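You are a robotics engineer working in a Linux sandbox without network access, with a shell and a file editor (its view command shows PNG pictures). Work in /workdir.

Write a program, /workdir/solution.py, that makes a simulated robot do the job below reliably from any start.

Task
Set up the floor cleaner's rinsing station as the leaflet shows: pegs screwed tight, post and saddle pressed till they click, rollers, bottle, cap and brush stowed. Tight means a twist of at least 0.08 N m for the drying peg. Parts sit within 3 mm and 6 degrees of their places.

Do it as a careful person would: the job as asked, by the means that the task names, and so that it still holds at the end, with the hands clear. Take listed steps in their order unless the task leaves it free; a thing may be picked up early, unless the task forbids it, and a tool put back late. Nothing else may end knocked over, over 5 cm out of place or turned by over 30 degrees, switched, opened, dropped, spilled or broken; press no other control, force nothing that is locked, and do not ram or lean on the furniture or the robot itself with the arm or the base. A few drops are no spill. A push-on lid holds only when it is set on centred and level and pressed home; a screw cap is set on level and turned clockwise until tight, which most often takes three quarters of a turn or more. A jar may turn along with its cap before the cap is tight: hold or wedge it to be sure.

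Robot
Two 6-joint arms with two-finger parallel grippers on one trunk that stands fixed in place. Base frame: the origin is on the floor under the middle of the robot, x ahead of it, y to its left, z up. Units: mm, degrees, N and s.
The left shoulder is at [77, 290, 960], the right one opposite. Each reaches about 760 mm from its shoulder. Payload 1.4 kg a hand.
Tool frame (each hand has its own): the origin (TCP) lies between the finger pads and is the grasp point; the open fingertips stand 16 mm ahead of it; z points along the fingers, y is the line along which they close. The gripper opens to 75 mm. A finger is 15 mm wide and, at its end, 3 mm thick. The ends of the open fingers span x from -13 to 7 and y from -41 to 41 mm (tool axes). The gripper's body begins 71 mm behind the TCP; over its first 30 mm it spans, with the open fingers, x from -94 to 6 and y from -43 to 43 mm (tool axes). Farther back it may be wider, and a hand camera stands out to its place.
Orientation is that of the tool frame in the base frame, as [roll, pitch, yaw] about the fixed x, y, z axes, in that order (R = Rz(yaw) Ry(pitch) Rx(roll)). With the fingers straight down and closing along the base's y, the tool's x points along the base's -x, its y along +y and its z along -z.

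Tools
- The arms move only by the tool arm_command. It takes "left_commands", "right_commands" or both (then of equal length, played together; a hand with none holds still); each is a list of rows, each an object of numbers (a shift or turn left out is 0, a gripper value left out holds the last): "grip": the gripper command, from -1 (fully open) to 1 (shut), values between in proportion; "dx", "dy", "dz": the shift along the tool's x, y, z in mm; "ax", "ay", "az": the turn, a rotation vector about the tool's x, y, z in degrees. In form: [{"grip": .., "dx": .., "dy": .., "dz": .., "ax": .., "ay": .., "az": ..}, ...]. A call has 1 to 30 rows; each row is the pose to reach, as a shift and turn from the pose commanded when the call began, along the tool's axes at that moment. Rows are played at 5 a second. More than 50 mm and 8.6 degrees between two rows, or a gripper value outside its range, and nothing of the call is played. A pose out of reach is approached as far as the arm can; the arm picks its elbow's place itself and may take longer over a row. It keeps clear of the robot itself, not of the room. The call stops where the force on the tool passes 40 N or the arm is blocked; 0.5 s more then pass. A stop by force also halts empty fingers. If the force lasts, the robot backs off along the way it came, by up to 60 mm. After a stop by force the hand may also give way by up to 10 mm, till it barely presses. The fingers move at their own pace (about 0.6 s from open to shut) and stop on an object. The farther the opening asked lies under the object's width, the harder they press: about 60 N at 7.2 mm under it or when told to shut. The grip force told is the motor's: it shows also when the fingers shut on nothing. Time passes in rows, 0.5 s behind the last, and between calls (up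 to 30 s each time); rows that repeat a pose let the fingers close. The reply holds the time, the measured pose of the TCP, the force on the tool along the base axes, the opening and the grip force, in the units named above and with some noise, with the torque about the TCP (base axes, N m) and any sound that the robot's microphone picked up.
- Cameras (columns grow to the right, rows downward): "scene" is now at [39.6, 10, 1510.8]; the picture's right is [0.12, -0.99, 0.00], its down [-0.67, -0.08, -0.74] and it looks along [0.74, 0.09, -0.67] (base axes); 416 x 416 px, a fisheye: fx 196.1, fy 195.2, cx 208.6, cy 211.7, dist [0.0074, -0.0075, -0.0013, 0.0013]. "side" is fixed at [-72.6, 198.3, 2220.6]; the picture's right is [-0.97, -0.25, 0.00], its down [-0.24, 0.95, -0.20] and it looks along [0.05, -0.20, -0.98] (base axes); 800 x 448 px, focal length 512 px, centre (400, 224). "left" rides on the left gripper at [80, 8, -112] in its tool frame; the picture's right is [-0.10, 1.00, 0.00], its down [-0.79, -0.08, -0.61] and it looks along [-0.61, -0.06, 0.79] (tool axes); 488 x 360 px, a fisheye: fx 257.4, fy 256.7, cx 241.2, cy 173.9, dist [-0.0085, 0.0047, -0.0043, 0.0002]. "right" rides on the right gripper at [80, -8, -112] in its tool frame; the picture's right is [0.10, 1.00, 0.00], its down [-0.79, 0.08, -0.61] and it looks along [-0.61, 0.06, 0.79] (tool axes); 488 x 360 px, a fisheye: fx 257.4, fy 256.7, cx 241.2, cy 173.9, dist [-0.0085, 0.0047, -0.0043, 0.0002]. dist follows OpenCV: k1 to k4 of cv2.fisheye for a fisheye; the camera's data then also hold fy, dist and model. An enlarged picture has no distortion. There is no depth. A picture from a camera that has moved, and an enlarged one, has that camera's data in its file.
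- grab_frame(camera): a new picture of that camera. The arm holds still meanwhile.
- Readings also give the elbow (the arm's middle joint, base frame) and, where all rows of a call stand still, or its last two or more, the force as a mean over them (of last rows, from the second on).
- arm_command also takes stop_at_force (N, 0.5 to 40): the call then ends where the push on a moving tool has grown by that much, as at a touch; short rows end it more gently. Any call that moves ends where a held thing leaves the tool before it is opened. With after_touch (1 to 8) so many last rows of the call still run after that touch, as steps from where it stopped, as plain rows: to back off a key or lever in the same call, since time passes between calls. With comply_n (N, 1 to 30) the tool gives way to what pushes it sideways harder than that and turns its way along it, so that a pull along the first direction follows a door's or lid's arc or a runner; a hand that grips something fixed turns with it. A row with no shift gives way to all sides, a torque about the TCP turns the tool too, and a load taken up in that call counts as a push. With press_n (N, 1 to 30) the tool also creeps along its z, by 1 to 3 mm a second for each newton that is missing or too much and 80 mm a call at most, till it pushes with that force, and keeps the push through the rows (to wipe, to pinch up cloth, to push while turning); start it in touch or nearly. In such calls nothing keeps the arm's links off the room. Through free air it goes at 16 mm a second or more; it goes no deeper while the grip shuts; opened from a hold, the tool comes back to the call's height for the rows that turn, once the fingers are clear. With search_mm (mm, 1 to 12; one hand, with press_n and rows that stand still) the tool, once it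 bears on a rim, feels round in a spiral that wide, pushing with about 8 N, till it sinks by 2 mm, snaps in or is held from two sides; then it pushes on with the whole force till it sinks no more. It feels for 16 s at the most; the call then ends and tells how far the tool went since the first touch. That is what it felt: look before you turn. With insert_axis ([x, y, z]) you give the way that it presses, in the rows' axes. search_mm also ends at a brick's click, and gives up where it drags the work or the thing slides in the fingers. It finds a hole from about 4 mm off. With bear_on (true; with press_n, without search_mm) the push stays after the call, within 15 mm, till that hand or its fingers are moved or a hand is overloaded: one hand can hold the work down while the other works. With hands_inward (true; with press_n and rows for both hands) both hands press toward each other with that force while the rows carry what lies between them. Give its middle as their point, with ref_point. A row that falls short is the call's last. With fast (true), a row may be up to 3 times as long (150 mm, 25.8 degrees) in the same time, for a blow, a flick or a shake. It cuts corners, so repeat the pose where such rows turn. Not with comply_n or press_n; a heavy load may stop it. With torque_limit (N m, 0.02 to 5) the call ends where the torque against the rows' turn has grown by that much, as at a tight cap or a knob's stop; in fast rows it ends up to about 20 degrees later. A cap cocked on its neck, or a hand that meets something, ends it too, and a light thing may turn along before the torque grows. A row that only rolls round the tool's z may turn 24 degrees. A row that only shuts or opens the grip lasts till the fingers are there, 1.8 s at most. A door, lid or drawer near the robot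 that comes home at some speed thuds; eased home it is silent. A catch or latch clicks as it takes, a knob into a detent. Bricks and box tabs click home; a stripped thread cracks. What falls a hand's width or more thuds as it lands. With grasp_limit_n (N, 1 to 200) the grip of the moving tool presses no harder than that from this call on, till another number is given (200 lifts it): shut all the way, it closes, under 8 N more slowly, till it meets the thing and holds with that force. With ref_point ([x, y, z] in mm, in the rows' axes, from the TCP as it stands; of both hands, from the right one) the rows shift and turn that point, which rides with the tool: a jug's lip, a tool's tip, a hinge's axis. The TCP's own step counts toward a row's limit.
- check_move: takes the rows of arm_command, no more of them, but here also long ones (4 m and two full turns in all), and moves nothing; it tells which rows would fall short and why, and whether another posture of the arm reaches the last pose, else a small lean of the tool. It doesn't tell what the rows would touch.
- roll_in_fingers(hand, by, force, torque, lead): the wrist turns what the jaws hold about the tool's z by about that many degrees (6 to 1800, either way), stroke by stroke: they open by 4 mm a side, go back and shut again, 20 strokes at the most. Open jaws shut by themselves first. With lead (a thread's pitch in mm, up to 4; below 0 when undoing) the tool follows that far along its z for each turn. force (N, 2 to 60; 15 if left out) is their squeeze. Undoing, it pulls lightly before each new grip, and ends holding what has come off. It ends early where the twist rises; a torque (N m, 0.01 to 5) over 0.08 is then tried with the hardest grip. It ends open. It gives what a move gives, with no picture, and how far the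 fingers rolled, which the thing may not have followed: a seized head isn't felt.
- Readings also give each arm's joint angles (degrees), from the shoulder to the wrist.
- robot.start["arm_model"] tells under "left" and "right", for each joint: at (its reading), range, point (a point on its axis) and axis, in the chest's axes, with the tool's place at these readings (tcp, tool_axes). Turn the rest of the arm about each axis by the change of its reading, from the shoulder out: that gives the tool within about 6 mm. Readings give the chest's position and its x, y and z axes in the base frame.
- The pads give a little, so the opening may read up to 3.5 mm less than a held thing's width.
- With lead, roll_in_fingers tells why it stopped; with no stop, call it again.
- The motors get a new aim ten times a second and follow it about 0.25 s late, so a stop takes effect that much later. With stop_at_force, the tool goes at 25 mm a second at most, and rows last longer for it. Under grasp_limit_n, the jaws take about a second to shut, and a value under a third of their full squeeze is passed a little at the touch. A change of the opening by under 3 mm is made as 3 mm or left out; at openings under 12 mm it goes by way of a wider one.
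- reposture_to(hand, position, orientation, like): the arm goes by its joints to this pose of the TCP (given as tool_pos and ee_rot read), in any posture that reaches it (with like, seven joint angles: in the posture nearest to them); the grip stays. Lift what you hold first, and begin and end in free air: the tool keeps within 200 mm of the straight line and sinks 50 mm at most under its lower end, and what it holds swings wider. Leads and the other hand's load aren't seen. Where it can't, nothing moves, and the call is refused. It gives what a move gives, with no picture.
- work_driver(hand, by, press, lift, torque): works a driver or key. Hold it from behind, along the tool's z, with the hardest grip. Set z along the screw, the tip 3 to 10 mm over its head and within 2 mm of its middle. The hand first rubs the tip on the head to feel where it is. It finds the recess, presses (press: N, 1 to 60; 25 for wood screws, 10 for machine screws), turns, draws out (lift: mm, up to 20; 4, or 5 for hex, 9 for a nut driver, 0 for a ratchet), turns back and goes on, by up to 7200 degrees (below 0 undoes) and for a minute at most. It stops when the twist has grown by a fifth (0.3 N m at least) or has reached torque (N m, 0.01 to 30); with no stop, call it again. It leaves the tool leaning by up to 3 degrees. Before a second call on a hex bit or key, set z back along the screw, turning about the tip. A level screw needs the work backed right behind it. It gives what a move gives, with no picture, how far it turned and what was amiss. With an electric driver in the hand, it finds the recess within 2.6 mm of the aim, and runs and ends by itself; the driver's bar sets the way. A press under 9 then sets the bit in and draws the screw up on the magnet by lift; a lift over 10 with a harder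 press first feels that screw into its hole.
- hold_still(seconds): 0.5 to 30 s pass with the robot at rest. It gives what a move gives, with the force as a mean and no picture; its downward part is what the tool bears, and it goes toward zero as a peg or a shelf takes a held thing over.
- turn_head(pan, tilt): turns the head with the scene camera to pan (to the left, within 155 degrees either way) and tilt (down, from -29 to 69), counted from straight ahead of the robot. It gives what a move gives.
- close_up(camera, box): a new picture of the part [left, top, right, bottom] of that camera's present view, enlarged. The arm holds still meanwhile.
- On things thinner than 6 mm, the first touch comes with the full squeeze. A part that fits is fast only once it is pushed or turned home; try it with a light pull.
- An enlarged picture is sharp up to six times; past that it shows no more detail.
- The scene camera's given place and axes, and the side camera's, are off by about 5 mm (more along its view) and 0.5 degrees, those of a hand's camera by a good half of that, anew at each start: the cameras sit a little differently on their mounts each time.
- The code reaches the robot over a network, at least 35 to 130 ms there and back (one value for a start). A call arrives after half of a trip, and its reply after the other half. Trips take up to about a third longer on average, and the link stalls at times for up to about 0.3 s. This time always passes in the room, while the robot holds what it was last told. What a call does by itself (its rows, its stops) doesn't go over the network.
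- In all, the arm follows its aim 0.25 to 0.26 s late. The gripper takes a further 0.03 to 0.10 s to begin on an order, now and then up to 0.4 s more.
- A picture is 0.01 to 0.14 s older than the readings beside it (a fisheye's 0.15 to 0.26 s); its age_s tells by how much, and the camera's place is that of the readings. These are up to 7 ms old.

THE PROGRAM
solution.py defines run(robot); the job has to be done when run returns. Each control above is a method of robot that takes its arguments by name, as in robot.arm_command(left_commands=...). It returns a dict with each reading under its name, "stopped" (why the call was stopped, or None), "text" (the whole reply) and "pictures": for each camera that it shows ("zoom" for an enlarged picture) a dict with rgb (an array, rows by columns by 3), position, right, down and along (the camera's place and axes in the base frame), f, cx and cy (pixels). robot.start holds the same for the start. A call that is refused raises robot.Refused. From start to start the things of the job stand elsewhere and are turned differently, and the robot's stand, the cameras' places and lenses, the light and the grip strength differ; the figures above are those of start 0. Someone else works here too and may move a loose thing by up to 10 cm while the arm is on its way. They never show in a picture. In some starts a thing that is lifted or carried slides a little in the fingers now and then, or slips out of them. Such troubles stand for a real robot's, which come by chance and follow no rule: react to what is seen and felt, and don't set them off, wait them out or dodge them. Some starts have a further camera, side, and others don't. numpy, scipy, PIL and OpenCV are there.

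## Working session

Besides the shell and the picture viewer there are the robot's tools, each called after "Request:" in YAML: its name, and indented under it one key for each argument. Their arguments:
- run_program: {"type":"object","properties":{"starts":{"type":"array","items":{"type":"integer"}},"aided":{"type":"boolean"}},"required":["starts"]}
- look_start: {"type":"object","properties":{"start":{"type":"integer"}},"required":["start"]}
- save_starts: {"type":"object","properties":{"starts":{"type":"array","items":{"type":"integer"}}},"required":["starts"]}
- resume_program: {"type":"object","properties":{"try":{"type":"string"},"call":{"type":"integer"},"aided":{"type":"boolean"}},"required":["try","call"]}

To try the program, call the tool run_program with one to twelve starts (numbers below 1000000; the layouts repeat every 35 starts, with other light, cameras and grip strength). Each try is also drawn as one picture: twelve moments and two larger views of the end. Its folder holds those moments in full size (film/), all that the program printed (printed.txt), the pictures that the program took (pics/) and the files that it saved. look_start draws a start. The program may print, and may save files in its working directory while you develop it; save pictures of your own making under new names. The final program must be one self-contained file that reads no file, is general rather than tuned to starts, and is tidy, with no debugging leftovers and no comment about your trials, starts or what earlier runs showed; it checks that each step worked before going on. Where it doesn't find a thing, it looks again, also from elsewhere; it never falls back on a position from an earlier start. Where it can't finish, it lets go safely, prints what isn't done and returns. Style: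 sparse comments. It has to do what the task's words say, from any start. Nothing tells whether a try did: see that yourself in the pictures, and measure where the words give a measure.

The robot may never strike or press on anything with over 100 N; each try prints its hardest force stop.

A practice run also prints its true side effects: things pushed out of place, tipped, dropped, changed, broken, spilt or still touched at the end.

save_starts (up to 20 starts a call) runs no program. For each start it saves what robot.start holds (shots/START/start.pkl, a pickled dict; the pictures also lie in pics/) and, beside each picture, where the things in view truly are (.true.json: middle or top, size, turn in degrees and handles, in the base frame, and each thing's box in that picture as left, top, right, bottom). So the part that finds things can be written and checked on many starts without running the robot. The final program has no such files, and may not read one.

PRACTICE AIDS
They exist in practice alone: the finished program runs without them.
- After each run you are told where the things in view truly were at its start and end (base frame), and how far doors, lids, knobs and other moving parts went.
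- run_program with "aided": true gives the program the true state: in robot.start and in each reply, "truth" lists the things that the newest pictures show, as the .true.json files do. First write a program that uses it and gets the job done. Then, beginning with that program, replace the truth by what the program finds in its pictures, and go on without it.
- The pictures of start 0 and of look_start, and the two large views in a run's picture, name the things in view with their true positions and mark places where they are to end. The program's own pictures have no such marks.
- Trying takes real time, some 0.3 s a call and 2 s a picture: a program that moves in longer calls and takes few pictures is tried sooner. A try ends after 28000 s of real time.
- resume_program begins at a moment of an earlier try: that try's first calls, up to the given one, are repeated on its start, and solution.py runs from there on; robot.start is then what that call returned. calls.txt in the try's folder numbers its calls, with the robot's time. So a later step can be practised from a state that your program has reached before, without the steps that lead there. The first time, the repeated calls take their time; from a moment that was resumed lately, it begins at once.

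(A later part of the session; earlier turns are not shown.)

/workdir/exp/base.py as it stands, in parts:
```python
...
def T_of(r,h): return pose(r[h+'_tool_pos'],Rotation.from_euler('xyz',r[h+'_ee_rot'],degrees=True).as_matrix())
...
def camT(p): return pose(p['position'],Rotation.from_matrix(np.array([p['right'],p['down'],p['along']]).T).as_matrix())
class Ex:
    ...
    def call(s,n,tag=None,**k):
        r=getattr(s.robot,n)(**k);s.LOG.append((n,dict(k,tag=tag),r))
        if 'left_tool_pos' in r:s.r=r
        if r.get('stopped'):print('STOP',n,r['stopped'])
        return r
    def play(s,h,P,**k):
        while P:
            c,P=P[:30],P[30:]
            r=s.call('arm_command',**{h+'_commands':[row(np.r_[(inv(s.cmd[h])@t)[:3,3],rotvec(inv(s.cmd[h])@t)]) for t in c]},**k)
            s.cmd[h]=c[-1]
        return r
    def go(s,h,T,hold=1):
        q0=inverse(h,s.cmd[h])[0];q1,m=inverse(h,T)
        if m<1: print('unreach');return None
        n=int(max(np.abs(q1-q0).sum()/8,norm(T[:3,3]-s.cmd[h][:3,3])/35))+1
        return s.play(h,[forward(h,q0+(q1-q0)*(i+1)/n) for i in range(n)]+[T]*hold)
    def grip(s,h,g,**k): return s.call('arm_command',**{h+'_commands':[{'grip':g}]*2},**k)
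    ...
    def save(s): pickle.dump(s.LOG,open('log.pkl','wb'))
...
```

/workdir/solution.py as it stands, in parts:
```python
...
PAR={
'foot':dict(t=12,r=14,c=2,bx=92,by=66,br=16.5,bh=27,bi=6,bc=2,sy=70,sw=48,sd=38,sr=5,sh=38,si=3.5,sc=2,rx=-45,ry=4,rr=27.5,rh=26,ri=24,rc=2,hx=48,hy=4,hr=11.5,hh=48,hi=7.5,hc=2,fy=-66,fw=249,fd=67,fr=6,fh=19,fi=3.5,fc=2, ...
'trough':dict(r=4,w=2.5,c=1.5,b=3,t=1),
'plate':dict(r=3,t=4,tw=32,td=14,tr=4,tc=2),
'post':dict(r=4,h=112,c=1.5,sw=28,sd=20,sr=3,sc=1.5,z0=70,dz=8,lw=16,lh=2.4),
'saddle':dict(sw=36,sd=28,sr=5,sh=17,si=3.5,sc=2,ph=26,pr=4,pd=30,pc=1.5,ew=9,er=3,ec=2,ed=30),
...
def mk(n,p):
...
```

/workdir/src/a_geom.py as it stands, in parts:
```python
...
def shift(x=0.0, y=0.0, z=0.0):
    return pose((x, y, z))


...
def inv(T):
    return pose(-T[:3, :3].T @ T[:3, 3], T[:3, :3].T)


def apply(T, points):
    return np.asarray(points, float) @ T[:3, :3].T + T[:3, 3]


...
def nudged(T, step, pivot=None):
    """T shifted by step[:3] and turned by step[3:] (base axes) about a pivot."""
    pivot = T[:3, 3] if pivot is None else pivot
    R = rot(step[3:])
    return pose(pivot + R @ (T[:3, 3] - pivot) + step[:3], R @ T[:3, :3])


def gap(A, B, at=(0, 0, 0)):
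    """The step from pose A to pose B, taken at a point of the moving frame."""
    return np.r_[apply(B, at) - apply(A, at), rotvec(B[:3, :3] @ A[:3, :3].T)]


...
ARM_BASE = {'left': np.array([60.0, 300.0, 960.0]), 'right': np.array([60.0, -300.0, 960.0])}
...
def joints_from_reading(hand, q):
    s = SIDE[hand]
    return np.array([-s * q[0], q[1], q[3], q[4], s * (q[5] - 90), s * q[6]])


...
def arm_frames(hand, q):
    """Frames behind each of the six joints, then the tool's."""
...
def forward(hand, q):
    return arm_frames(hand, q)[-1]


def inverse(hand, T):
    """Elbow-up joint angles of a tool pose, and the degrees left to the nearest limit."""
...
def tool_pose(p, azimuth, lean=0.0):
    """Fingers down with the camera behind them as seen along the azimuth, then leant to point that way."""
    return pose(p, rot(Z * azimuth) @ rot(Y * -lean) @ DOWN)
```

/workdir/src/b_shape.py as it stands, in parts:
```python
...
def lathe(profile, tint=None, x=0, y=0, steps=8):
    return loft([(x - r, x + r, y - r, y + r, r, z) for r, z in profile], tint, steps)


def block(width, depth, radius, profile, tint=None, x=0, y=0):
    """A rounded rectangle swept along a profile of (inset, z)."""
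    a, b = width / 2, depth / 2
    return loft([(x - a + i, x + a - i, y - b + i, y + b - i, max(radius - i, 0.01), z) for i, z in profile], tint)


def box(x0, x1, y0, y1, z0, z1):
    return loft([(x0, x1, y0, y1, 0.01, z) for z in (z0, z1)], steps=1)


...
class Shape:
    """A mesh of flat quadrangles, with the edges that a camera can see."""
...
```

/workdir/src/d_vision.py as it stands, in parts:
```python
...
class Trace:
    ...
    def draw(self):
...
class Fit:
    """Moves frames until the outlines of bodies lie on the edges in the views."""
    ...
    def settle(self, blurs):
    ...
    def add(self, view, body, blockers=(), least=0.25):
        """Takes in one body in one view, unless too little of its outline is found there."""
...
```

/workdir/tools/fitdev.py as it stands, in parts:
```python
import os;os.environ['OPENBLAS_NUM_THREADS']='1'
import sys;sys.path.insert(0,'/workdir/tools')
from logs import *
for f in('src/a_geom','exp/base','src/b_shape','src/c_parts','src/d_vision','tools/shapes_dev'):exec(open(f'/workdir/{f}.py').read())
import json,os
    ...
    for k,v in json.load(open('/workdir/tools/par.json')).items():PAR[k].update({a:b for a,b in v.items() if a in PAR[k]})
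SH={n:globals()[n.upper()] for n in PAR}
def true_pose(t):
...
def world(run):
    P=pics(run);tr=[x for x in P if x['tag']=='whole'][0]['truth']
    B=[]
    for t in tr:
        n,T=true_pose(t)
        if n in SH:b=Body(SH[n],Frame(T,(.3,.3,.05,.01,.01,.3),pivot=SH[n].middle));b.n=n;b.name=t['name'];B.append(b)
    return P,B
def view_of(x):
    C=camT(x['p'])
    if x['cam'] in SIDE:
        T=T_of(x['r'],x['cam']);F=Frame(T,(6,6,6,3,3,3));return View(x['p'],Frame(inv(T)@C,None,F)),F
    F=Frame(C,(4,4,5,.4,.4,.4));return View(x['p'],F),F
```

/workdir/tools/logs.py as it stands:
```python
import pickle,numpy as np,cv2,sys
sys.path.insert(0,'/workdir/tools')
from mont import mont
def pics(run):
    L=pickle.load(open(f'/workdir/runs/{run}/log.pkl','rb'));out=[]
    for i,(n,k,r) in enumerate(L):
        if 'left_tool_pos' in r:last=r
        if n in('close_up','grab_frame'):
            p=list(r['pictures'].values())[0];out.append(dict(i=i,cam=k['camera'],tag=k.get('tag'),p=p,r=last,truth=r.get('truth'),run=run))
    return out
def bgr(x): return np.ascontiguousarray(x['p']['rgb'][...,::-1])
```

View /workdir/v/b.png

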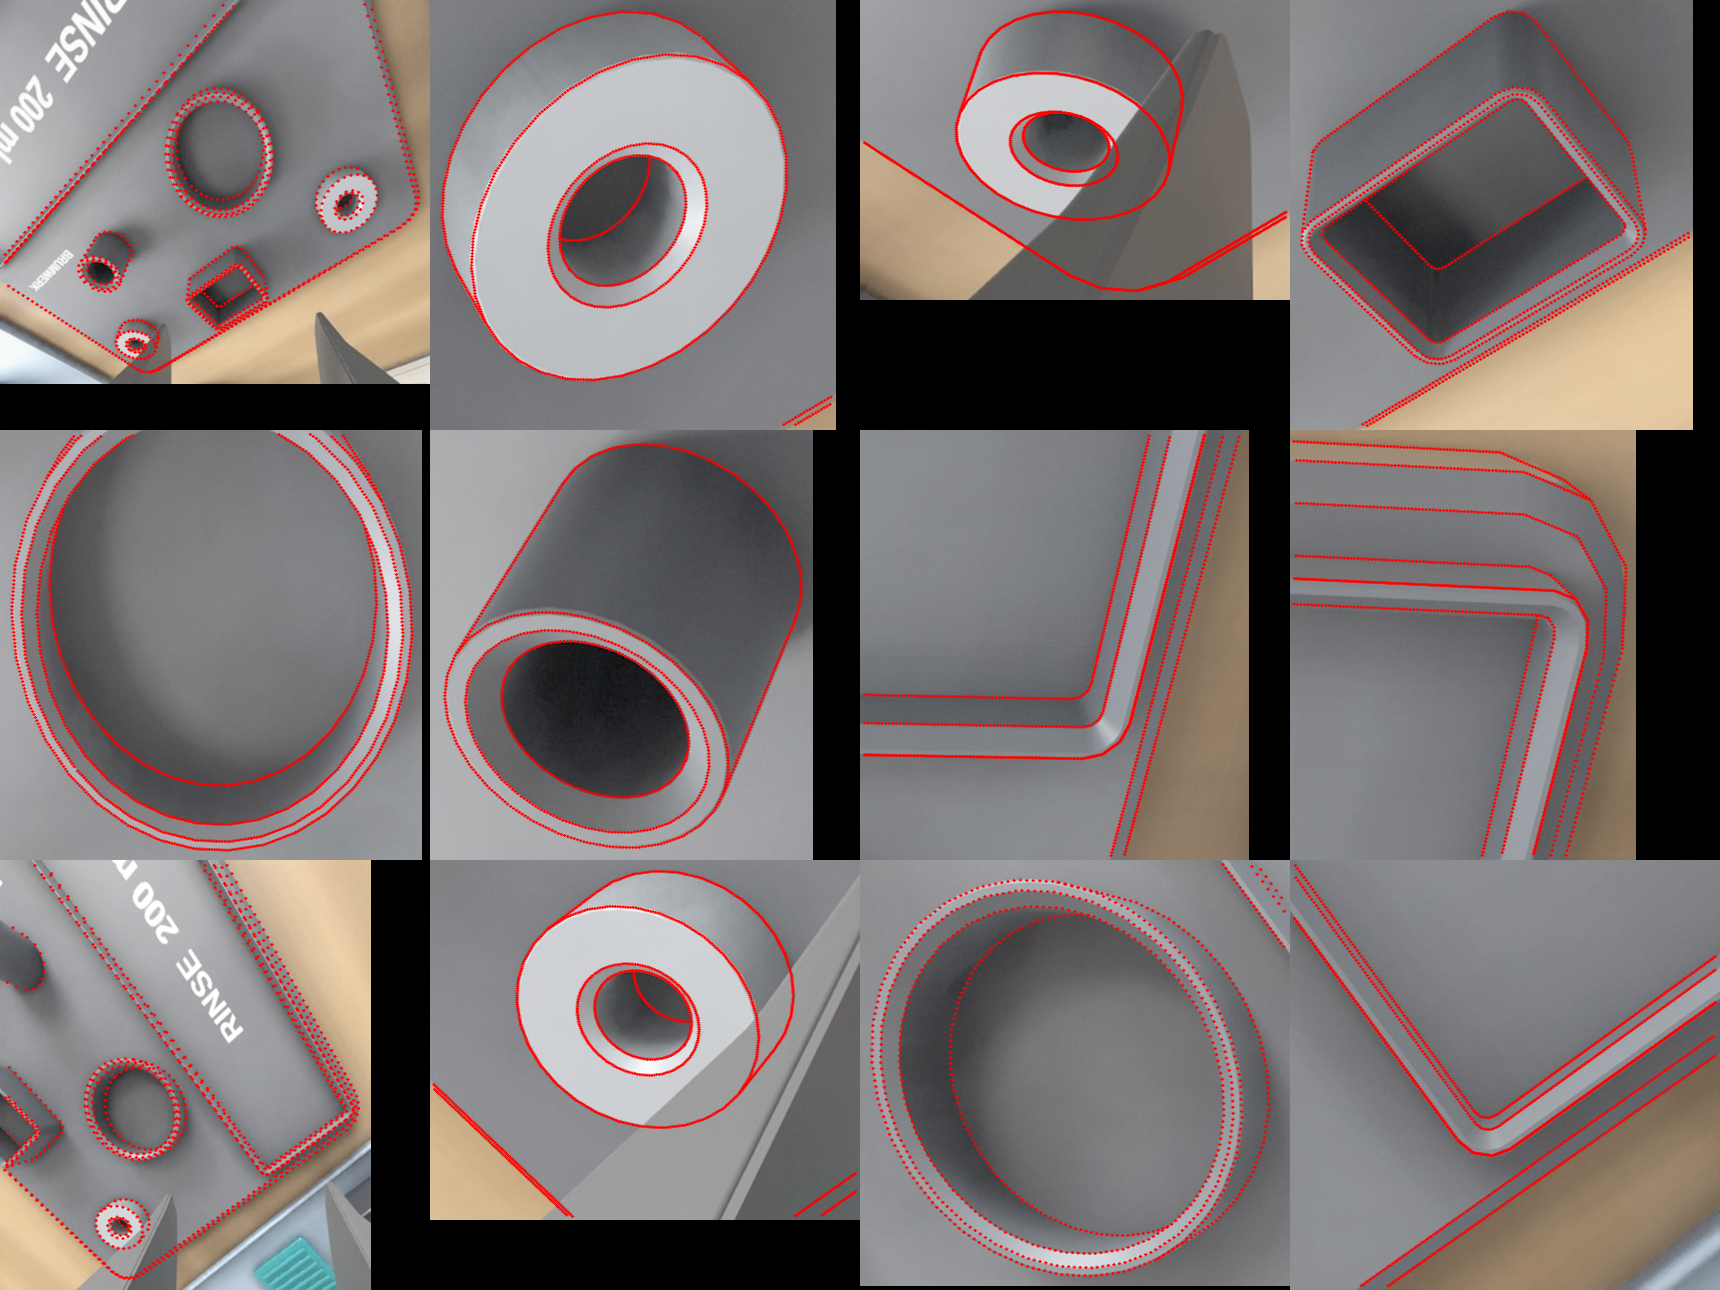

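View /workdir/v/a.png

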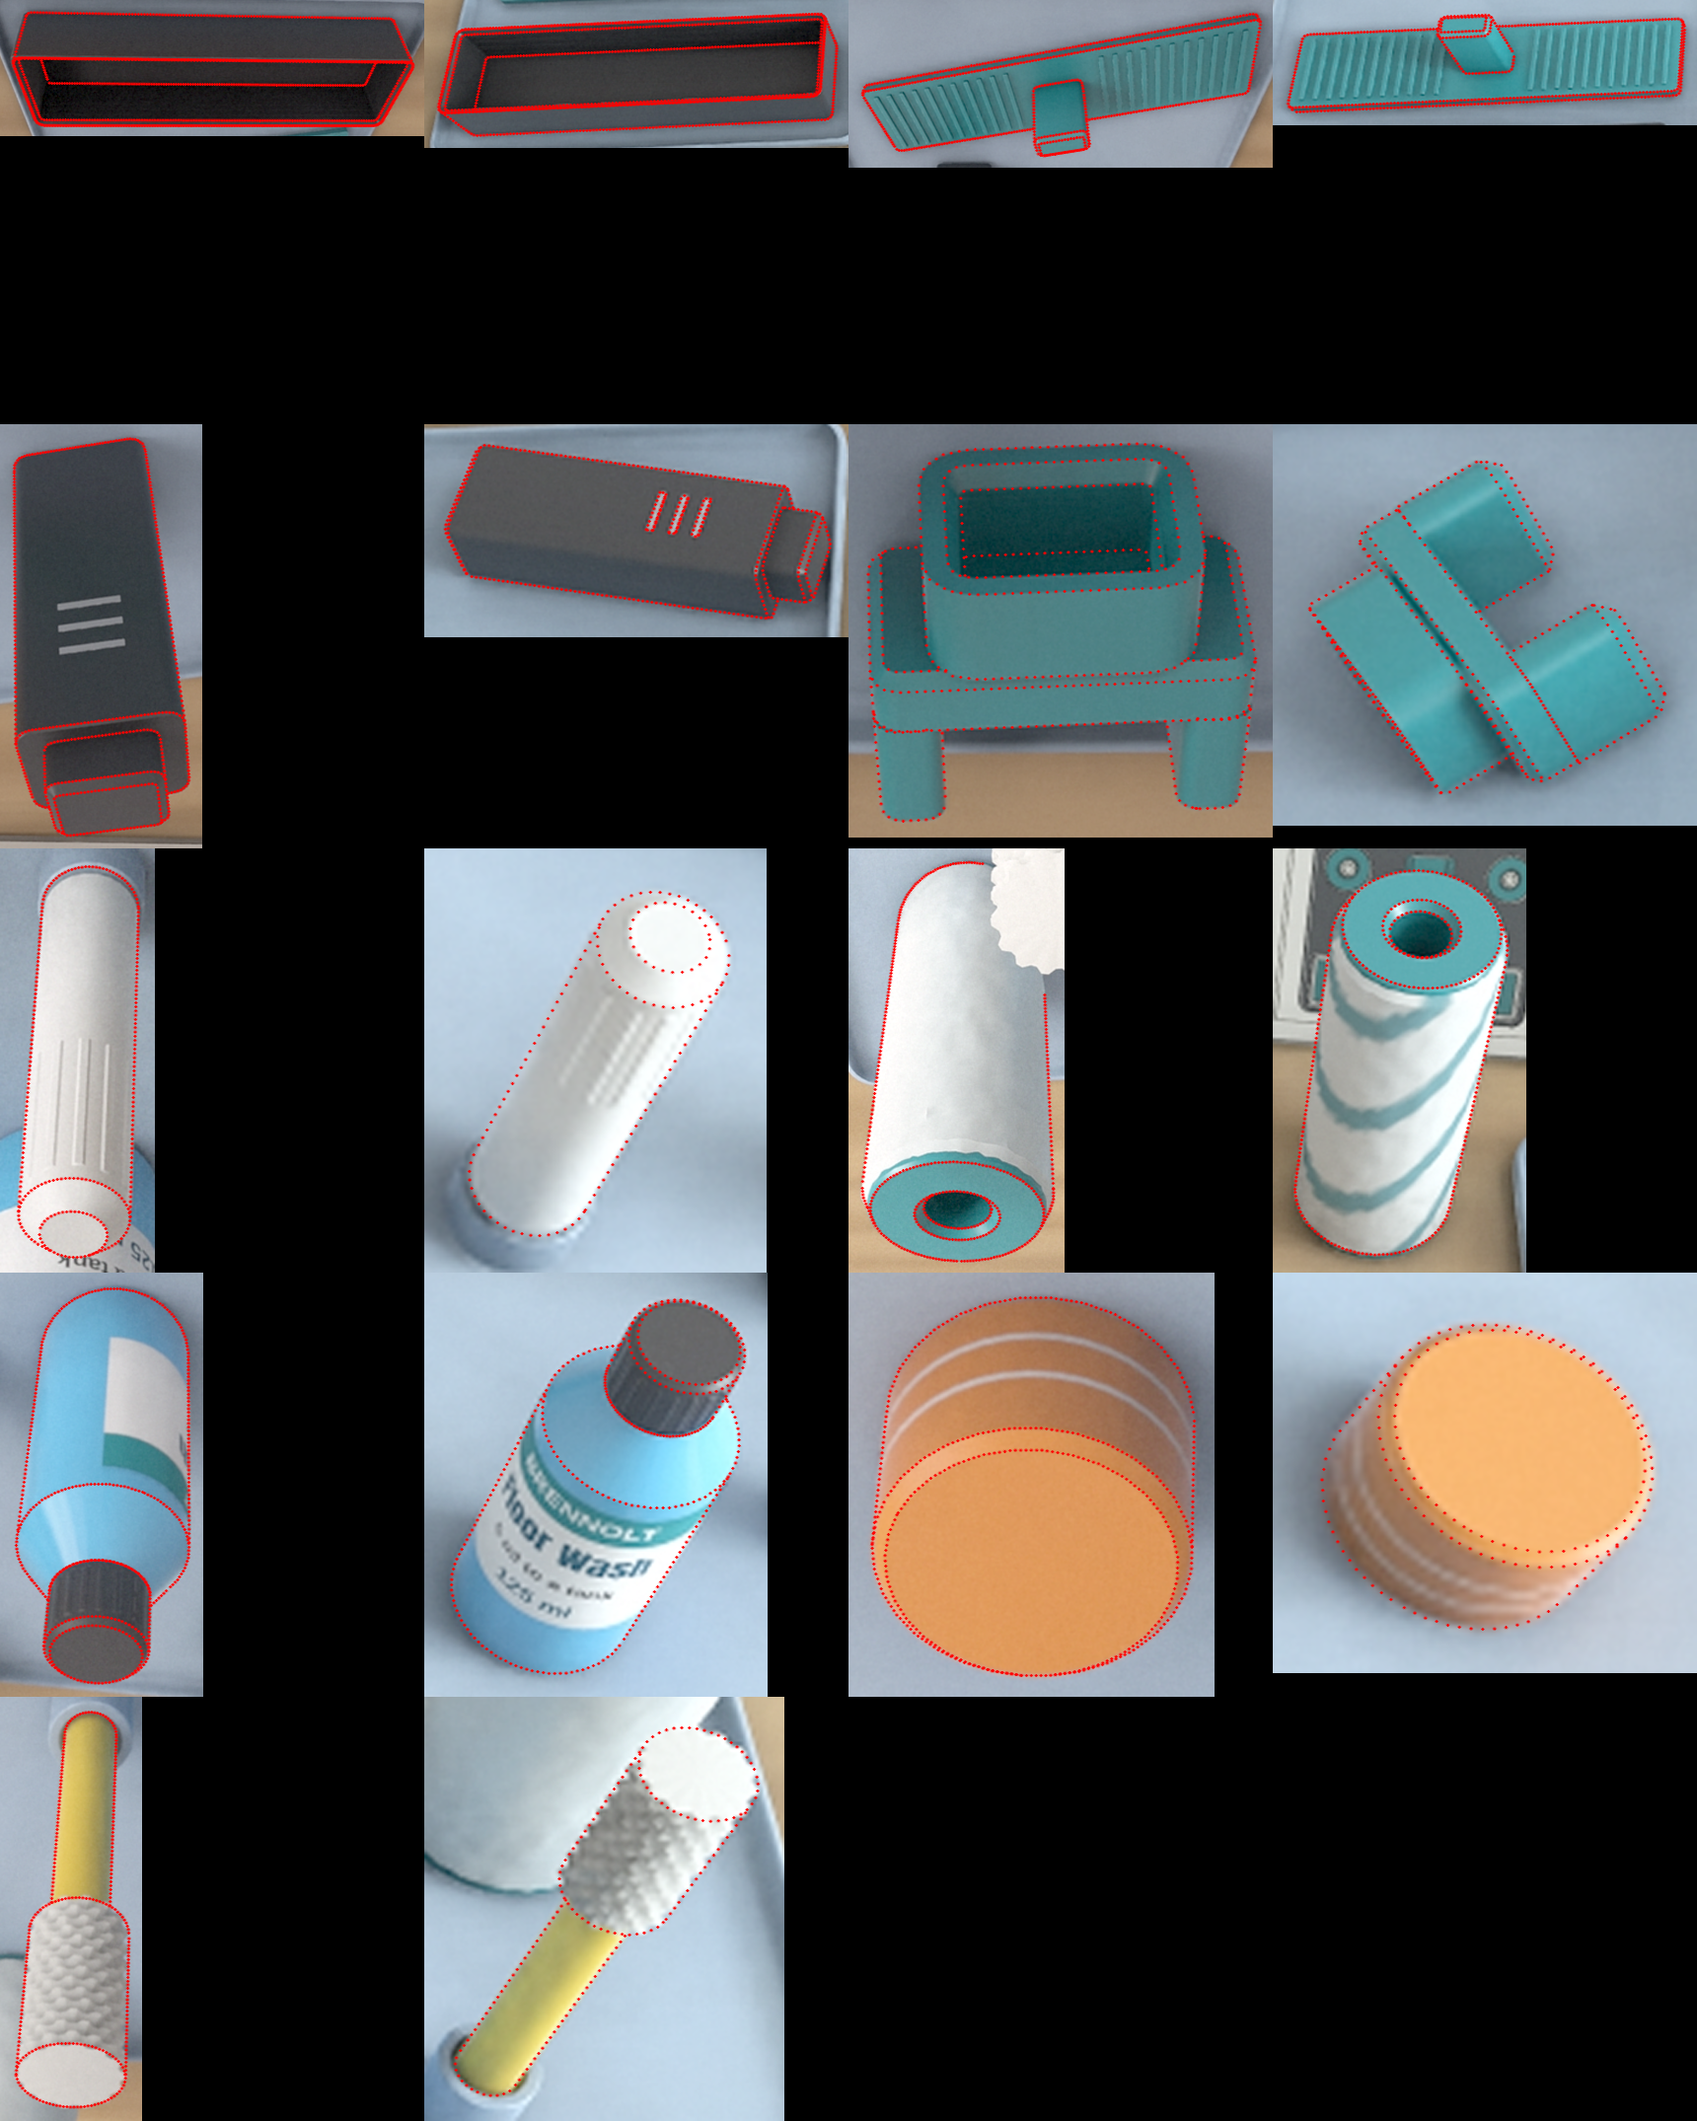

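```bash
cd /workdir; cat > src/c_parts.py <<'E'


FOOT = Shape(
    block(264, 216, 15.4, [(0, 4.4), (0, 15), (3, 18)], 'dark'),
    *[lathe([(16, 18), (16, 31.9), (8, 32), (6.4, 30.4), (6.4, 18.1)], 'pale', x, 64) for x in (-92, 92)],
    block(47, 37, 5, [(0, 18), (0, 41.7), (1.1, 41.8), (3.2, 39.7), (3.2, 18.1)], 'dark', 0, 68),
    lathe([(26.9, 18), (26.9, 35.9), (25.6, 36), (23.8, 34.2), (23.8, 18.1)], 'dark', -46, 2),
    lathe([(11.8, 18), (11.8, 50), (10.1, 50), (7.9, 47.8), (7.9, 18.1)], 'dark', 46, 2),
    block(246.8, 65, 4.8, [(0, 18), (0, 27.7), (2.7, 25), (2.7, 18.1)], 'dark', 0, -68))
TROUGH = Shape(block(240, 58, 5, [(1.5, 0), (0, 1.5), (0, 42), (2.8, 39.6), (2.8, 4)], 'dark'))
PLATE = Shape(block(232, 50, 3.2, [(1, 0), (0, 1), (0, 5.8)], 'teal'),
              block(30, 14, 3.5, [(0, 5.8), (0, 49.6), (2.4, 52)], 'teal'))
POST = Shape(block(40, 30, 4.5, [(1.8, 0), (0, 1.8), (0, 111.5)], 'dark'),
             block(28, 20, 3.3, [(0, 111.5), (0, 124), (2, 126)], 'dark'),
             *[box(-8, 8, -15.05, 15.05, z - 1.15, z + 1.15) for z in (71, 79, 87)])
SADDLE = Shape(block(39.2, 31.2, 7, [(5.7, 14.5), (5.7, 2.3), (3.4, 0), (0, 0), (0, 15)], 'teal'),
               block(56, 31, 4, [(2, 15), (0, 17), (0, 24.7)], 'teal'),
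               *[block(10, 31, 3.3, [(0, 24.7), (0, 43), (3, 46)], 'teal', x) for x in (-23, 23)])
PEG = Shape(lathe([(4.5, 0), (6, 1.5), (6, 12), (9, 12), (9, 88.4), (5.5, 92)], 'pale'))
ROLLER = Shape(lathe([(10, 5), (10, 2.5), (12.5, 0), (25.2, 0), (26, 5)], 'teal'),
               lathe([(26, 5), (28.1, 6.5), (28.1, 132.5), (26, 134), (10, 134), (10, 60)], 'pale'),
               lathe([(26, 60), (26, 134), (25.2, 139), (12.5, 139), (10, 136.5), (10, 61)], 'teal'))
BOTTLE = Shape(lathe([(20, 0), (23, 3), (23, 84.2), (13, 99.6)], 'blue'),
               lathe([(13, 99.6), (13, 117.5), (11.5, 119)], 'dark'))
CAP = Shape(lathe([(14, 19), (14, 2), (16, 0), (17.5, 0), (17.5, 20.5), (16, 22)], 'orange'))
BRUSH = Shape(lathe([(5, 0), (7, 2), (7, 93.3)], 'yellow'), lathe([(11.7, 93.3), (11.7, 134)], 'pale'))
E
python3 - <<'E'
s=open('/workdir/tools/fitdev.py').read()
s=s.replace("'src/b_shape',","'src/b_shape','src/c_parts',").replace("SH={n:mk(n,p) for n,p in PAR.items()}","SH={n:globals()[n.upper()] for n in PAR}")
s="import os;os.environ['OPENBLAS_NUM_THREADS']='1'\n"+s
open('/workdir/tools/fitdev.py','w').write(s)
E
cat > tools/kin1.py <<'E'
import sys;sys.path.insert(0,'/workdir/tools')
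from fitdev import *
D={}
for s in(0,3,5,12):
    P,B=world(f'004_start{s}');foot=[b for b in B if b.n=='foot'][0];prev={}
    for x in P:
        h=x['cam']
        if x['tag']=='cal':
            v,F=view_of(x);f=Fit([F]);t=f.add(v,foot,B,0);t.draw();f.settle((1,1,1,1))
            q=joints_from_reading(h,x['r'][h+'_joint angles'])
            D.setdefault((s,h),[]).append(dict(q=q,T=F.prior,Cr=camT(x['p']),Ct=v.frame.world,cov=f.covariance,sup=t.support,dq=q-prev.get(h,q)));prev[h]=q
pickle.dump(D,open('/workdir/tools/kin.pkl','wb'))
print(np.sqrt(np.diag(f.covariance)))
E
python3 tools/kin1.py; cat > tools/kin2.py <<'E'
import sys;sys.path.insert(0,'/workdir/tools')
from fitdev import *
D=pickle.load(open('/workdir/tools/kin.pkl','rb'))
def tw(p,a,t): return np.r_[np.cross(a,t-p)*math.pi/180,a]
def feats(h,d):
    Fr=arm_frames(h,d['q']);t=Fr[-1][:3,3];ax=[F[:3,:3]@a for F,a in zip(Fr,(Z,Y,Y,Y,X,Z))]
    J=np.array([tw(F[:3,3],a,t) for F,a in zip(Fr,ax)]).T
    ms=[(1,apply(Fr[1],(0,0,132)),1.4),(2,apply(Fr[2],(122,0,50)),1.0),(3,apply(Fr[3],(40,0,-55)),.45),(4,apply(Fr[4],(0,0,-5)),.4),(5,apply(Fr[6],(-40,0,-95)),.7)]
    tau=np.array([sum(m*9.81e-3*np.cross(p-Fr[j][:3,3],-Z)@ax[j] for k,p,m in ms if k>=j) for j in range(6)])
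    R=Fr[-1][:3,:3]
    return dict(off=J,grav=(J*tau)[:,1:5],sign=(J*np.tanh(tau/.05))[:,3:5],back=J*np.sign(d['dq']),gain=J*(d['q']-[0,30,90,45,0,0])/100,
      mount=np.vstack([R,np.zeros((3,3))]),mrot=np.vstack([np.zeros((3,2)),R[:,:2]]),base=np.eye(6)[:,:3],brot=np.array([tw(ARM_BASE[h],a,t) for a in(X,Y)]).T)
for use in (['base','off'],['base','off','mount','mrot'],['base','off','mount','mrot','brot'],['base','off','mount','mrot','grav'],['base','off','mount','mrot','sign'],['base','off','mount','mrot','back'],['base','off','mount','mrot','gain']):
    res=[];print(use)
    for (s,h),L in D.items():
        A=[];b=[];W=np.array([1,1,1,4,4,4])
        for d in L:
            f=feats(h,d);A.append(np.hstack([f[u] for u in use])*W[:,None]);b.append(gap(d['T'],d['Ct']@inv(d['Cr'])@d['T'])*W)
        A=np.vstack(A);b=np.hstack(b);x=np.linalg.solve(A.T@A+.02*np.eye(A.shape[1]),A.T@b);r=(b-A@x).reshape(-1,6)/W;res.append(r)
        if use[-1] in('mrot','grav','back'):print(' ',s,h,x.round(1), 'sup %.2f'%min(d['sup'] for d in L),'rms %.2f'%np.std(b-A@x))
    print('  rms',np.vstack(res).std(0),np.abs(np.vstack(res)).max(0))
E
python3 tools/kin2.py
```

```text
[1.04 0.97 0.56 0.24 0.27 0.1 ]
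['base', 'off']
  rms [1.42 1.25 0.97 0.21 0.22 0.16] [3.4  3.28 3.86 0.55 0.63 0.72]
['base', 'off', 'mount', 'mrot']
  0 left [ 4.5 -1.6  1.5 -0.6 -0.2  0.9  0.3  1.2 -2.6  1.9 -0.2 -3.5  0.3  0.1] sup 0.55 rms 0.52
  0 right [-3.6  0.3  1.1 -0.3 -0.2  0.8 -1.7  1.1  1.1 -1.2  2.7 -4.5  0.3 -0.2] sup 0.57 rms 0.50
  3 left [ 2.9  1.8  0.4 -0.5  0.   0.1  0.4 -0.  -3.2  0.  -0.8  3.1 -0.1  0.1] sup 0.56 rms 0.62
  3 right [-7.8  6.8  1.1  0.3 -0.6  1.2 -2.2 -2.7 -2.3 -0.9 -0.5 -3.5  0.1 -0.4] sup 0.48 rms 0.54
  5 left [12.1 -1.3  1.1  0.3  0.3  0.3  2.5 -0.2 -0.8  2.  -0.9 -0.5  0.2 -0.2] sup 0.54 rms 0.54
  5 right [ 8.5  1.7  2.2 -0.4  0.4  1.3  1.6  0.4 -1.7 -0.3  3.1  4.  -0.2 -0.4] sup 0.61 rms 0.62
  12 left [-1.9 -4.9 -1.8  0.8 -0.1  0.7  0.7  0.1 -2.1 -1.1 -0.7  2.2 -0.   0.4] sup 0.55 rms 0.96
  12 right [-12.3  -1.4   0.4  -0.8   0.1  -0.   -2.3   2.   -1.    3.3   0.4  -3.5  -0.2  -0.4] sup 0.55 rms 0.65
  rms [0.62 0.72 0.8  0.11 0.12 0.16] [2.08 2.35 3.22 0.43 0.45 0.74]
['base', 'off', 'mount', 'mrot', 'brot']
  rms [0.6  0.7  0.51 0.11 0.1  0.15] [1.83 2.38 2.48 0.46 0.34 0.72]
['base', 'off', 'mount', 'mrot', 'grav']
  0 left [ 4.7 -2.   0.7 -0.6 -0.6  0.1  0.4  1.2 -2.7  1.9 -0.2 -3.3  0.3  0.1  0.   0.1  0.   0.1] sup 0.55 rms 0.51
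  0 right [-3.5  1.5  1.1 -0.4 -0.9 -1.7 -1.4  1.1  1.2 -1.2  2.7 -4.2  0.3 -0.2  0.1  0.5 -0.5  0.6] sup 0.57 rms 0.48
  3 left [ 2.8  1.9 -0.  -0.5 -0.   0.2  0.4  0.  -3.2  0.1 -0.8  3.8 -0.1  0.1  0.  -0.1  0.4  0.1] sup 0.56 rms 0.61
  3 right [-7.9  6.8 -0.1  0.3 -1.1 -2.  -1.8 -2.7 -2.3 -0.9 -0.6 -3.3  0.1 -0.4  0.1  0.5 -0.1  0. ] sup 0.48 rms 0.53
  5 left [12.  -1.1  0.4  0.3 -0.2 -1.4  2.7 -0.2 -0.8  2.  -1.   0.2  0.2 -0.2  0.1  0.3  0.2 -0.6] sup 0.54 rms 0.48
  5 right [ 8.7  1.8  1.3 -0.4 -0.1 -1.2  2.1  0.4 -1.7 -0.3  3.1  4.3 -0.2 -0.4  0.1  0.4 -0.3  0.2] sup 0.61 rms 0.61
  12 left [-2.2 -6.6 -3.8  1.  -1.8 -2.9  1.2  0.  -2.3 -1.2 -0.8  3.9 -0.   0.4  0.1  0.6  0.4  1.1] sup 0.55 rms 0.89
  12 right [-10.5  -0.7  -1.   -0.6  -0.7   1.7  -2.3   2.   -1.1   3.2   0.3  -4.1  -0.1  -0.3   0.1  -0.3   0.7  -0.1] sup 0.55 rms 0.61
  rms [0.62 0.65 0.77 0.11 0.11 0.16] [2.24 1.97 2.53 0.45 0.47 0.74]
['base', 'off', 'mount', 'mrot', 'sign']
  rms [0.61 0.72 0.81 0.12 0.11 0.16] [2.02 2.37 3.32 0.45 0.42 0.74]
['base', 'off', 'mount', 'mrot', 'back']
  0 left [ 4.2 -2.8  0.5 -0.4 -0.3  1.1  0.2  1.2 -2.8  1.6 -0.1 -4.7  0.3  0.1 -0.1 -0.  -0.1 -0.  -0.  -0.1] sup 0.55 rms 0.41
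  0 right [-3.9 -0.2  1.1 -0.3 -0.1  0.7 -1.8  1.1  1.1 -1.2  2.9 -5.1  0.3 -0.2 -0.1  0.   0.1  0.  -0.  -0.1] sup 0.57 rms 0.37
  3 left [ 1.9  0.6 -1.7 -0.3  0.1 -0.1  0.5 -0.  -3.4 -0.4 -0.8  1.7 -0.1  0.1 -0.1 -0.  -0.  -0.  -0.  -0.1] sup 0.56 rms 0.40
  3 right [-8.9  6.8  0.6  0.2 -0.3  1.1 -2.3 -2.7 -2.2 -1.1 -0.3 -5.2  0.1 -0.4 -0.1  0.   0.1  0.  -0.1 -0.1] sup 0.48 rms 0.38
  5 left [12.  -1.2 -1.8  0.3  0.3 -0.   2.9 -0.1 -0.8  1.7 -0.9 -1.7  0.2 -0.2 -0.1  0.  -0.  -0.1 -0.   0. ] sup 0.54 rms 0.39
  5 right [ 9.   2.4  0.  -0.5  0.4  1.3  1.6  0.4 -1.7 -0.3  3.2  1.9 -0.2 -0.4 -0.1  0.1  0.   0.  -0.  -0.1] sup 0.61 rms 0.48
  12 left [-1.7 -7.  -5.   1.  -0.5  1.   0.8  0.  -2.2 -1.4 -0.8  0.  -0.   0.4 -0.1  0.1 -0.1 -0.  -0.1 -0.1] sup 0.55 rms 0.86
  12 right [-12.9  -1.8   0.1  -0.7   0.2  -0.3  -2.2   2.   -1.    3.5   0.3  -3.5  -0.2  -0.3  -0.1   0.    0.   -0.   -0.   -0.1] sup 0.55 rms 0.55
  rms [0.47 0.46 0.74 0.1  0.11 0.1 ] [1.79 1.72 2.9  0.33 0.44 0.5 ]
['base', 'off', 'mount', 'mrot', 'gain']
  rms [0.62 0.66 0.76 0.11 0.11 0.13] [2.3  2.06 2.63 0.41 0.51 0.54]
```

```bash
cd /workdir; cat > exp/e5.py <<'E'

def run(robot):
    e=Ex(robot);h='left'
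    e.go('right',tool_pose((180,-540,1020),-70,35))
    e.grip(h,1)
    print(robot.check_move(left_commands=[{'dz':-5}])['text'])
    def rep(tag):
        r=e.r;print(tag,'err',gap(e.cmd[h],T_of(r,h)),'dq',joints_from_reading(h,r[h+'_joint angles'])-inverse(h,e.cmd[h])[0],'p',r[h+'_tool_pos'],'F',r.get(h+'_mean force',r[h+'_contact_force']),r[h+'_ft_torque'])
    for p,az,ln in [((350,0,780),-45,0),((580,80,762),0,35)]:
        T=tool_pose(p,az,ln);e.go(h,shift(z=100)@T);e.go(h,T)
        for k in range(16):
            e.play(h,[shift(z=-3)@e.cmd[h]]*3,tag='press');rep('step')
            if e.r['stopped'] or abs(e.r[h+'_contact_force'][2])>27:break
        e.call('hold_still',seconds=2);rep('hold')
        e.play(h,[shift(z=10)@e.cmd[h],T,T]);rep('back')
        r=e.play(h,[T]*10,press_n=20,insert_axis=[float(v) for v in -T[2,:3]]);rep('press_n');print({k:v for k,v in r.items() if not k.startswith(('left','right','text','truth','chest'))},r['text'][-300:])
        e.play(h,[shift(z=15)@T,shift(z=30)@T,shift(z=30)@T]);rep('up30')
        e.cmd[h]=T_of(e.r,h)
        r=e.play(h,[shift(z=-5*k)@e.cmd[h] for k in range(1,9)],stop_at_force=8);rep('stopat')
        e.cmd[h]=T_of(e.r,h)
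        e.go(h,shift(z=100)@T);rep('away')
    rng=np.random.default_rng(0)
    for p,az,ln in [((500,20,860),-35,30),((350,60,860),-20,15)]:
        T=tool_pose(p,az,ln);e.go(h,T)
        for mode in ('plain','desc','dither','dither2'):
            E=[]
            for k in range(10):
                G=nudged(T,np.r_[rng.uniform(-3,3,3),0,0,0]);q=inverse(h,G)[0]
                if mode=='plain':P=[G,G]
                if mode=='desc':P=[shift(z=z)@G for z in (12,12,9,6,4,2,1,0,0)]
                if mode=='dither':P=[forward(h,q+a*np.array([.5,.7,-1,.7,.7,.7])) for a in(1,-.85,.7,-.55,.4,-.25,.1,0)]
                if mode=='dither2':P=[forward(h,q+a*np.array([.5,.7,-1,.7,.7,.7])) for a in(1,1,-.8,-.8,.6,.6,-.45,-.45,.3,.3,-.15,-.15,0)]
                e.play(h,P,tag=mode);E.append(gap(G,T_of(e.r,h)))
            print(mode,np.mean(E,0).round(2).tolist(),np.std(E,0).round(2).tolist())
    e.save()
E
cat src/a_geom.py exp/base.py exp/e5.py > solution.py
```

```text
(no output)
```

Request:
run_program:
  starts: [0]
  aided: true

```text
start 0: the program ran to its end; ended at 258 s after 133 calls; force stops 0; side effects: none; picture: runs/007_start0/film.png
truly, at the start (base frame, mm): station foot middle [422.0, 8.0, 765.0], turned -92.0 degrees; rinsing trough middle [326.0, 301.0, 765.0], turned -87.0 degrees; scrubbing plate middle [418.0, 306.0, 770.0], turned -87.0 degrees; long roller middle [608.0, -124.0, 809.0], turned 88.0 degrees; long roller middle [555.0, -391.0, 813.0], turned -5.0 degrees; small floor wash bottle middle [448.0, -286.0, 803.0], turned -128.0 degrees; measuring cap middle [356.0, -356.0, 755.0], turned 143.0 degrees; cleaning brush middle [468.0, -365.0, 811.0], turned -90.0 degrees; parking post middle [555.0, 241.0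, 759.0], turned -9.0 degrees; parking saddle middle [530.0, 374.0, 760.0], turned 40.0 degrees; drying peg middle [362.0, -224.0, 790.0], turned -90.0 degrees; drying peg middle [362.0, -290.0, 790.0], turned -90.0 degrees; parts tray middle [444.0, 308.0, 746.0], turned -87.0 degrees; parts tray middle [467.0, -315.0, 752.0], turned -90.0 degrees
truly, at the end (base frame, mm): station foot middle [422.0, 8.0, 765.0], turned -92.0 degrees; rinsing trough middle [326.0, 301.0, 765.0], turned -87.0 degrees; scrubbing plate middle [418.0, 306.0, 770.0], turned -87.0 degrees; long roller middle [608.0, -124.0, 809.0], turned 88.0 degrees; long roller middle [555.0, -391.0, 813.0], turned -5.0 degrees; small floor wash bottle middle [448.0, -286.0, 803.0], turned -128.0 degrees; measuring cap middle [356.0, -356.0, 755.0], turned 143.0 degrees; cleaning brush middle [468.0, -365.0, 811.0], turned -90.0 degrees; parking post middle [555.0, 241.0, 759.0], turned -9.0 degrees; parking saddle middle [530.0, 374.0, 760.0], turned 40.0 degrees; drying peg middle [362.0, -224.0, 790.0], turned -90.0 degrees; drying peg middle [362.0, -290.0, 790.0], turned -90.0 degrees; parts tray middle [444.0, 308.0, 746.0], turned -87.0 degrees; parts tray middle [467.0, -315.0, 752.0], turned -90.0 degrees; leaflet middle [787.0, 1.0, 873.0], turned -95.0 degrees
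5, 0.08, 0.01]
step err [ 4.2 -4.9 36.2 -0.3 -0.9 -0.3] dq [-0.3 -3.9 -1.   4.  -0.  -0.1] p [584.2, 75.1, 756.2] F [-13.23, 4.98, 15.41] [-0.04, 0.08, -0.02]
step err [ 4.2 -4.9 39.  -0.3 -0.9 -0.3] dq [-0.3 -4.3 -0.9  4.3  0.1 -0.2] p [584.2, 75.1, 756.0] F [-13.28, 4.64, 15.72] [-0.05, 0.05, 0.02]
step err [ 4.2 -4.9 41.8 -0.2 -0.8 -0.3] dq [-0.3 -4.6 -1.1  4.8  0.2 -0.2] p [584.2, 75.1, 755.8] F [-14.99, 4.95, 16.93] [-0.06, 0.05, -0.01]
hold err [ 4.2 -5.  41.8 -0.1 -0.8 -0.4] dq [-0.4 -4.6 -1.1  4.8  0.2 -0.2] p [584.2, 75.0, 755.8] F [-12.8, 4.5, 15.94] [-0.03, 0.06, 0.04]
back err [ 4.4 -4.7 -2.7 -0.1 -0.8 -0.4] dq [-0.3  1.  -1.2 -0.7  0.2 -0.2] p [584.4, 75.3, 759.3] F [-0.2, 0.2, -0.7] [0.0, -0.04, 0.01]
press_n err [ 4.1 -4.9 -6.5  0.3 -0.4 -0.5] dq [-0.4  1.9 -2.1 -0.2  0.4 -0.3] p [584.1, 75.1, 755.5] F [-10.03, 3.61, 11.16] [-0.03, 0.06, 0.08]
{'stopped': None, 'time_s': 71.5, 'head pan, tilt': [6.6, 42.1], 'pictures': {}} 0.1
right_joint angles: [-61.6, -22.4, 0.0, 117.4, 50.5, 94.7, 6.5]
right_elbow: [22.0, -229.1, 1204.1]
left joints allow a turn about the tool's z of: [140.0, -90.0]
chest position: [-0.7, 0.0, 960.0]
chest axes: [[1.0, 0.0, 0.0006], [0.0, 1.0, 0.0], [-0.0006, 0.0, 1.0]]
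head pan, tilt: [6.6, 42.1]
up30 err [  4.2  -4.7 -34.    0.2  -0.6  -0.4] dq [-0.4  4.6 -0.4 -4.8  0.4 -0.3] p [584.2, 75.3, 758.0] F [-1.6, -0.1, 6.7] [0.06, 0.11, 0.01]
STOP arm_command stopped in row 3 (left hand): the force on the tool changed by as much as was asked; the commanded pose now lies on the row's line, as far along as the tool got
stopat err [-0.7  0.2 40.8  0.1 -0.  -0. ] dq [ 0.  -5.2  0.2  5.   0.1 -0.1] p [583.5, 75.5, 758.8] F [2.2, -1.4, 1.1] [0.09, 0.05, 0.03]
away err [-0.8  3.7 -8.7 -0.2  0.5  0.3] dq [ 0.4  0.3  1.3 -1.2 -0.4  0.1] p [579.2, 83.7, 853.3] F [-0.8, 0.4, -1.1] [-0.02, -0.02, -0.03]
plain [1.31, 4.26, -2.2, -0.43, 0.16, 0.68] [0.66, 0.64, 2.57, 0.16, 0.25, 0.13]
desc [2.88, 2.67, 2.44, -0.66, -0.2, 0.48] [0.47, 0.43, 1.08, 0.08, 0.11, 0.05]
dither [1.3, 2.5, -2.1, -0.76, 0.31, 0.27] [0.57, 0.56, 1.03, 0.09, 0.13, 0.1]
dither2 [1.45, 2.56, -1.93, -0.83, 0.2, 0.33] [0.65, 0.56, 1.0, 0.13, 0.09, 0.11]
plain [1.23, 1.35, -1.55, -0.95, 0.16, 0.4] [0.9, 0.96, 1.52, 0.12, 0.12, 0.06]
desc [1.71, 0.11, 1.86, -1.19, -0.15, 0.45] [0.41, 0.49, 0.41, 0.05, 0.07, 0.07]
dither [1.14, 1.72, -1.65, -0.74, 0.25, 0.36] [0.56, 0.25, 0.61, 0.07, 0.15, 0.06]
dither2 [1.14, 1.62, -1.84, -0.76, 0.24, 0.3] [0.55, 0.6, 0.65, 0.1, 0.1, 0.1]
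```

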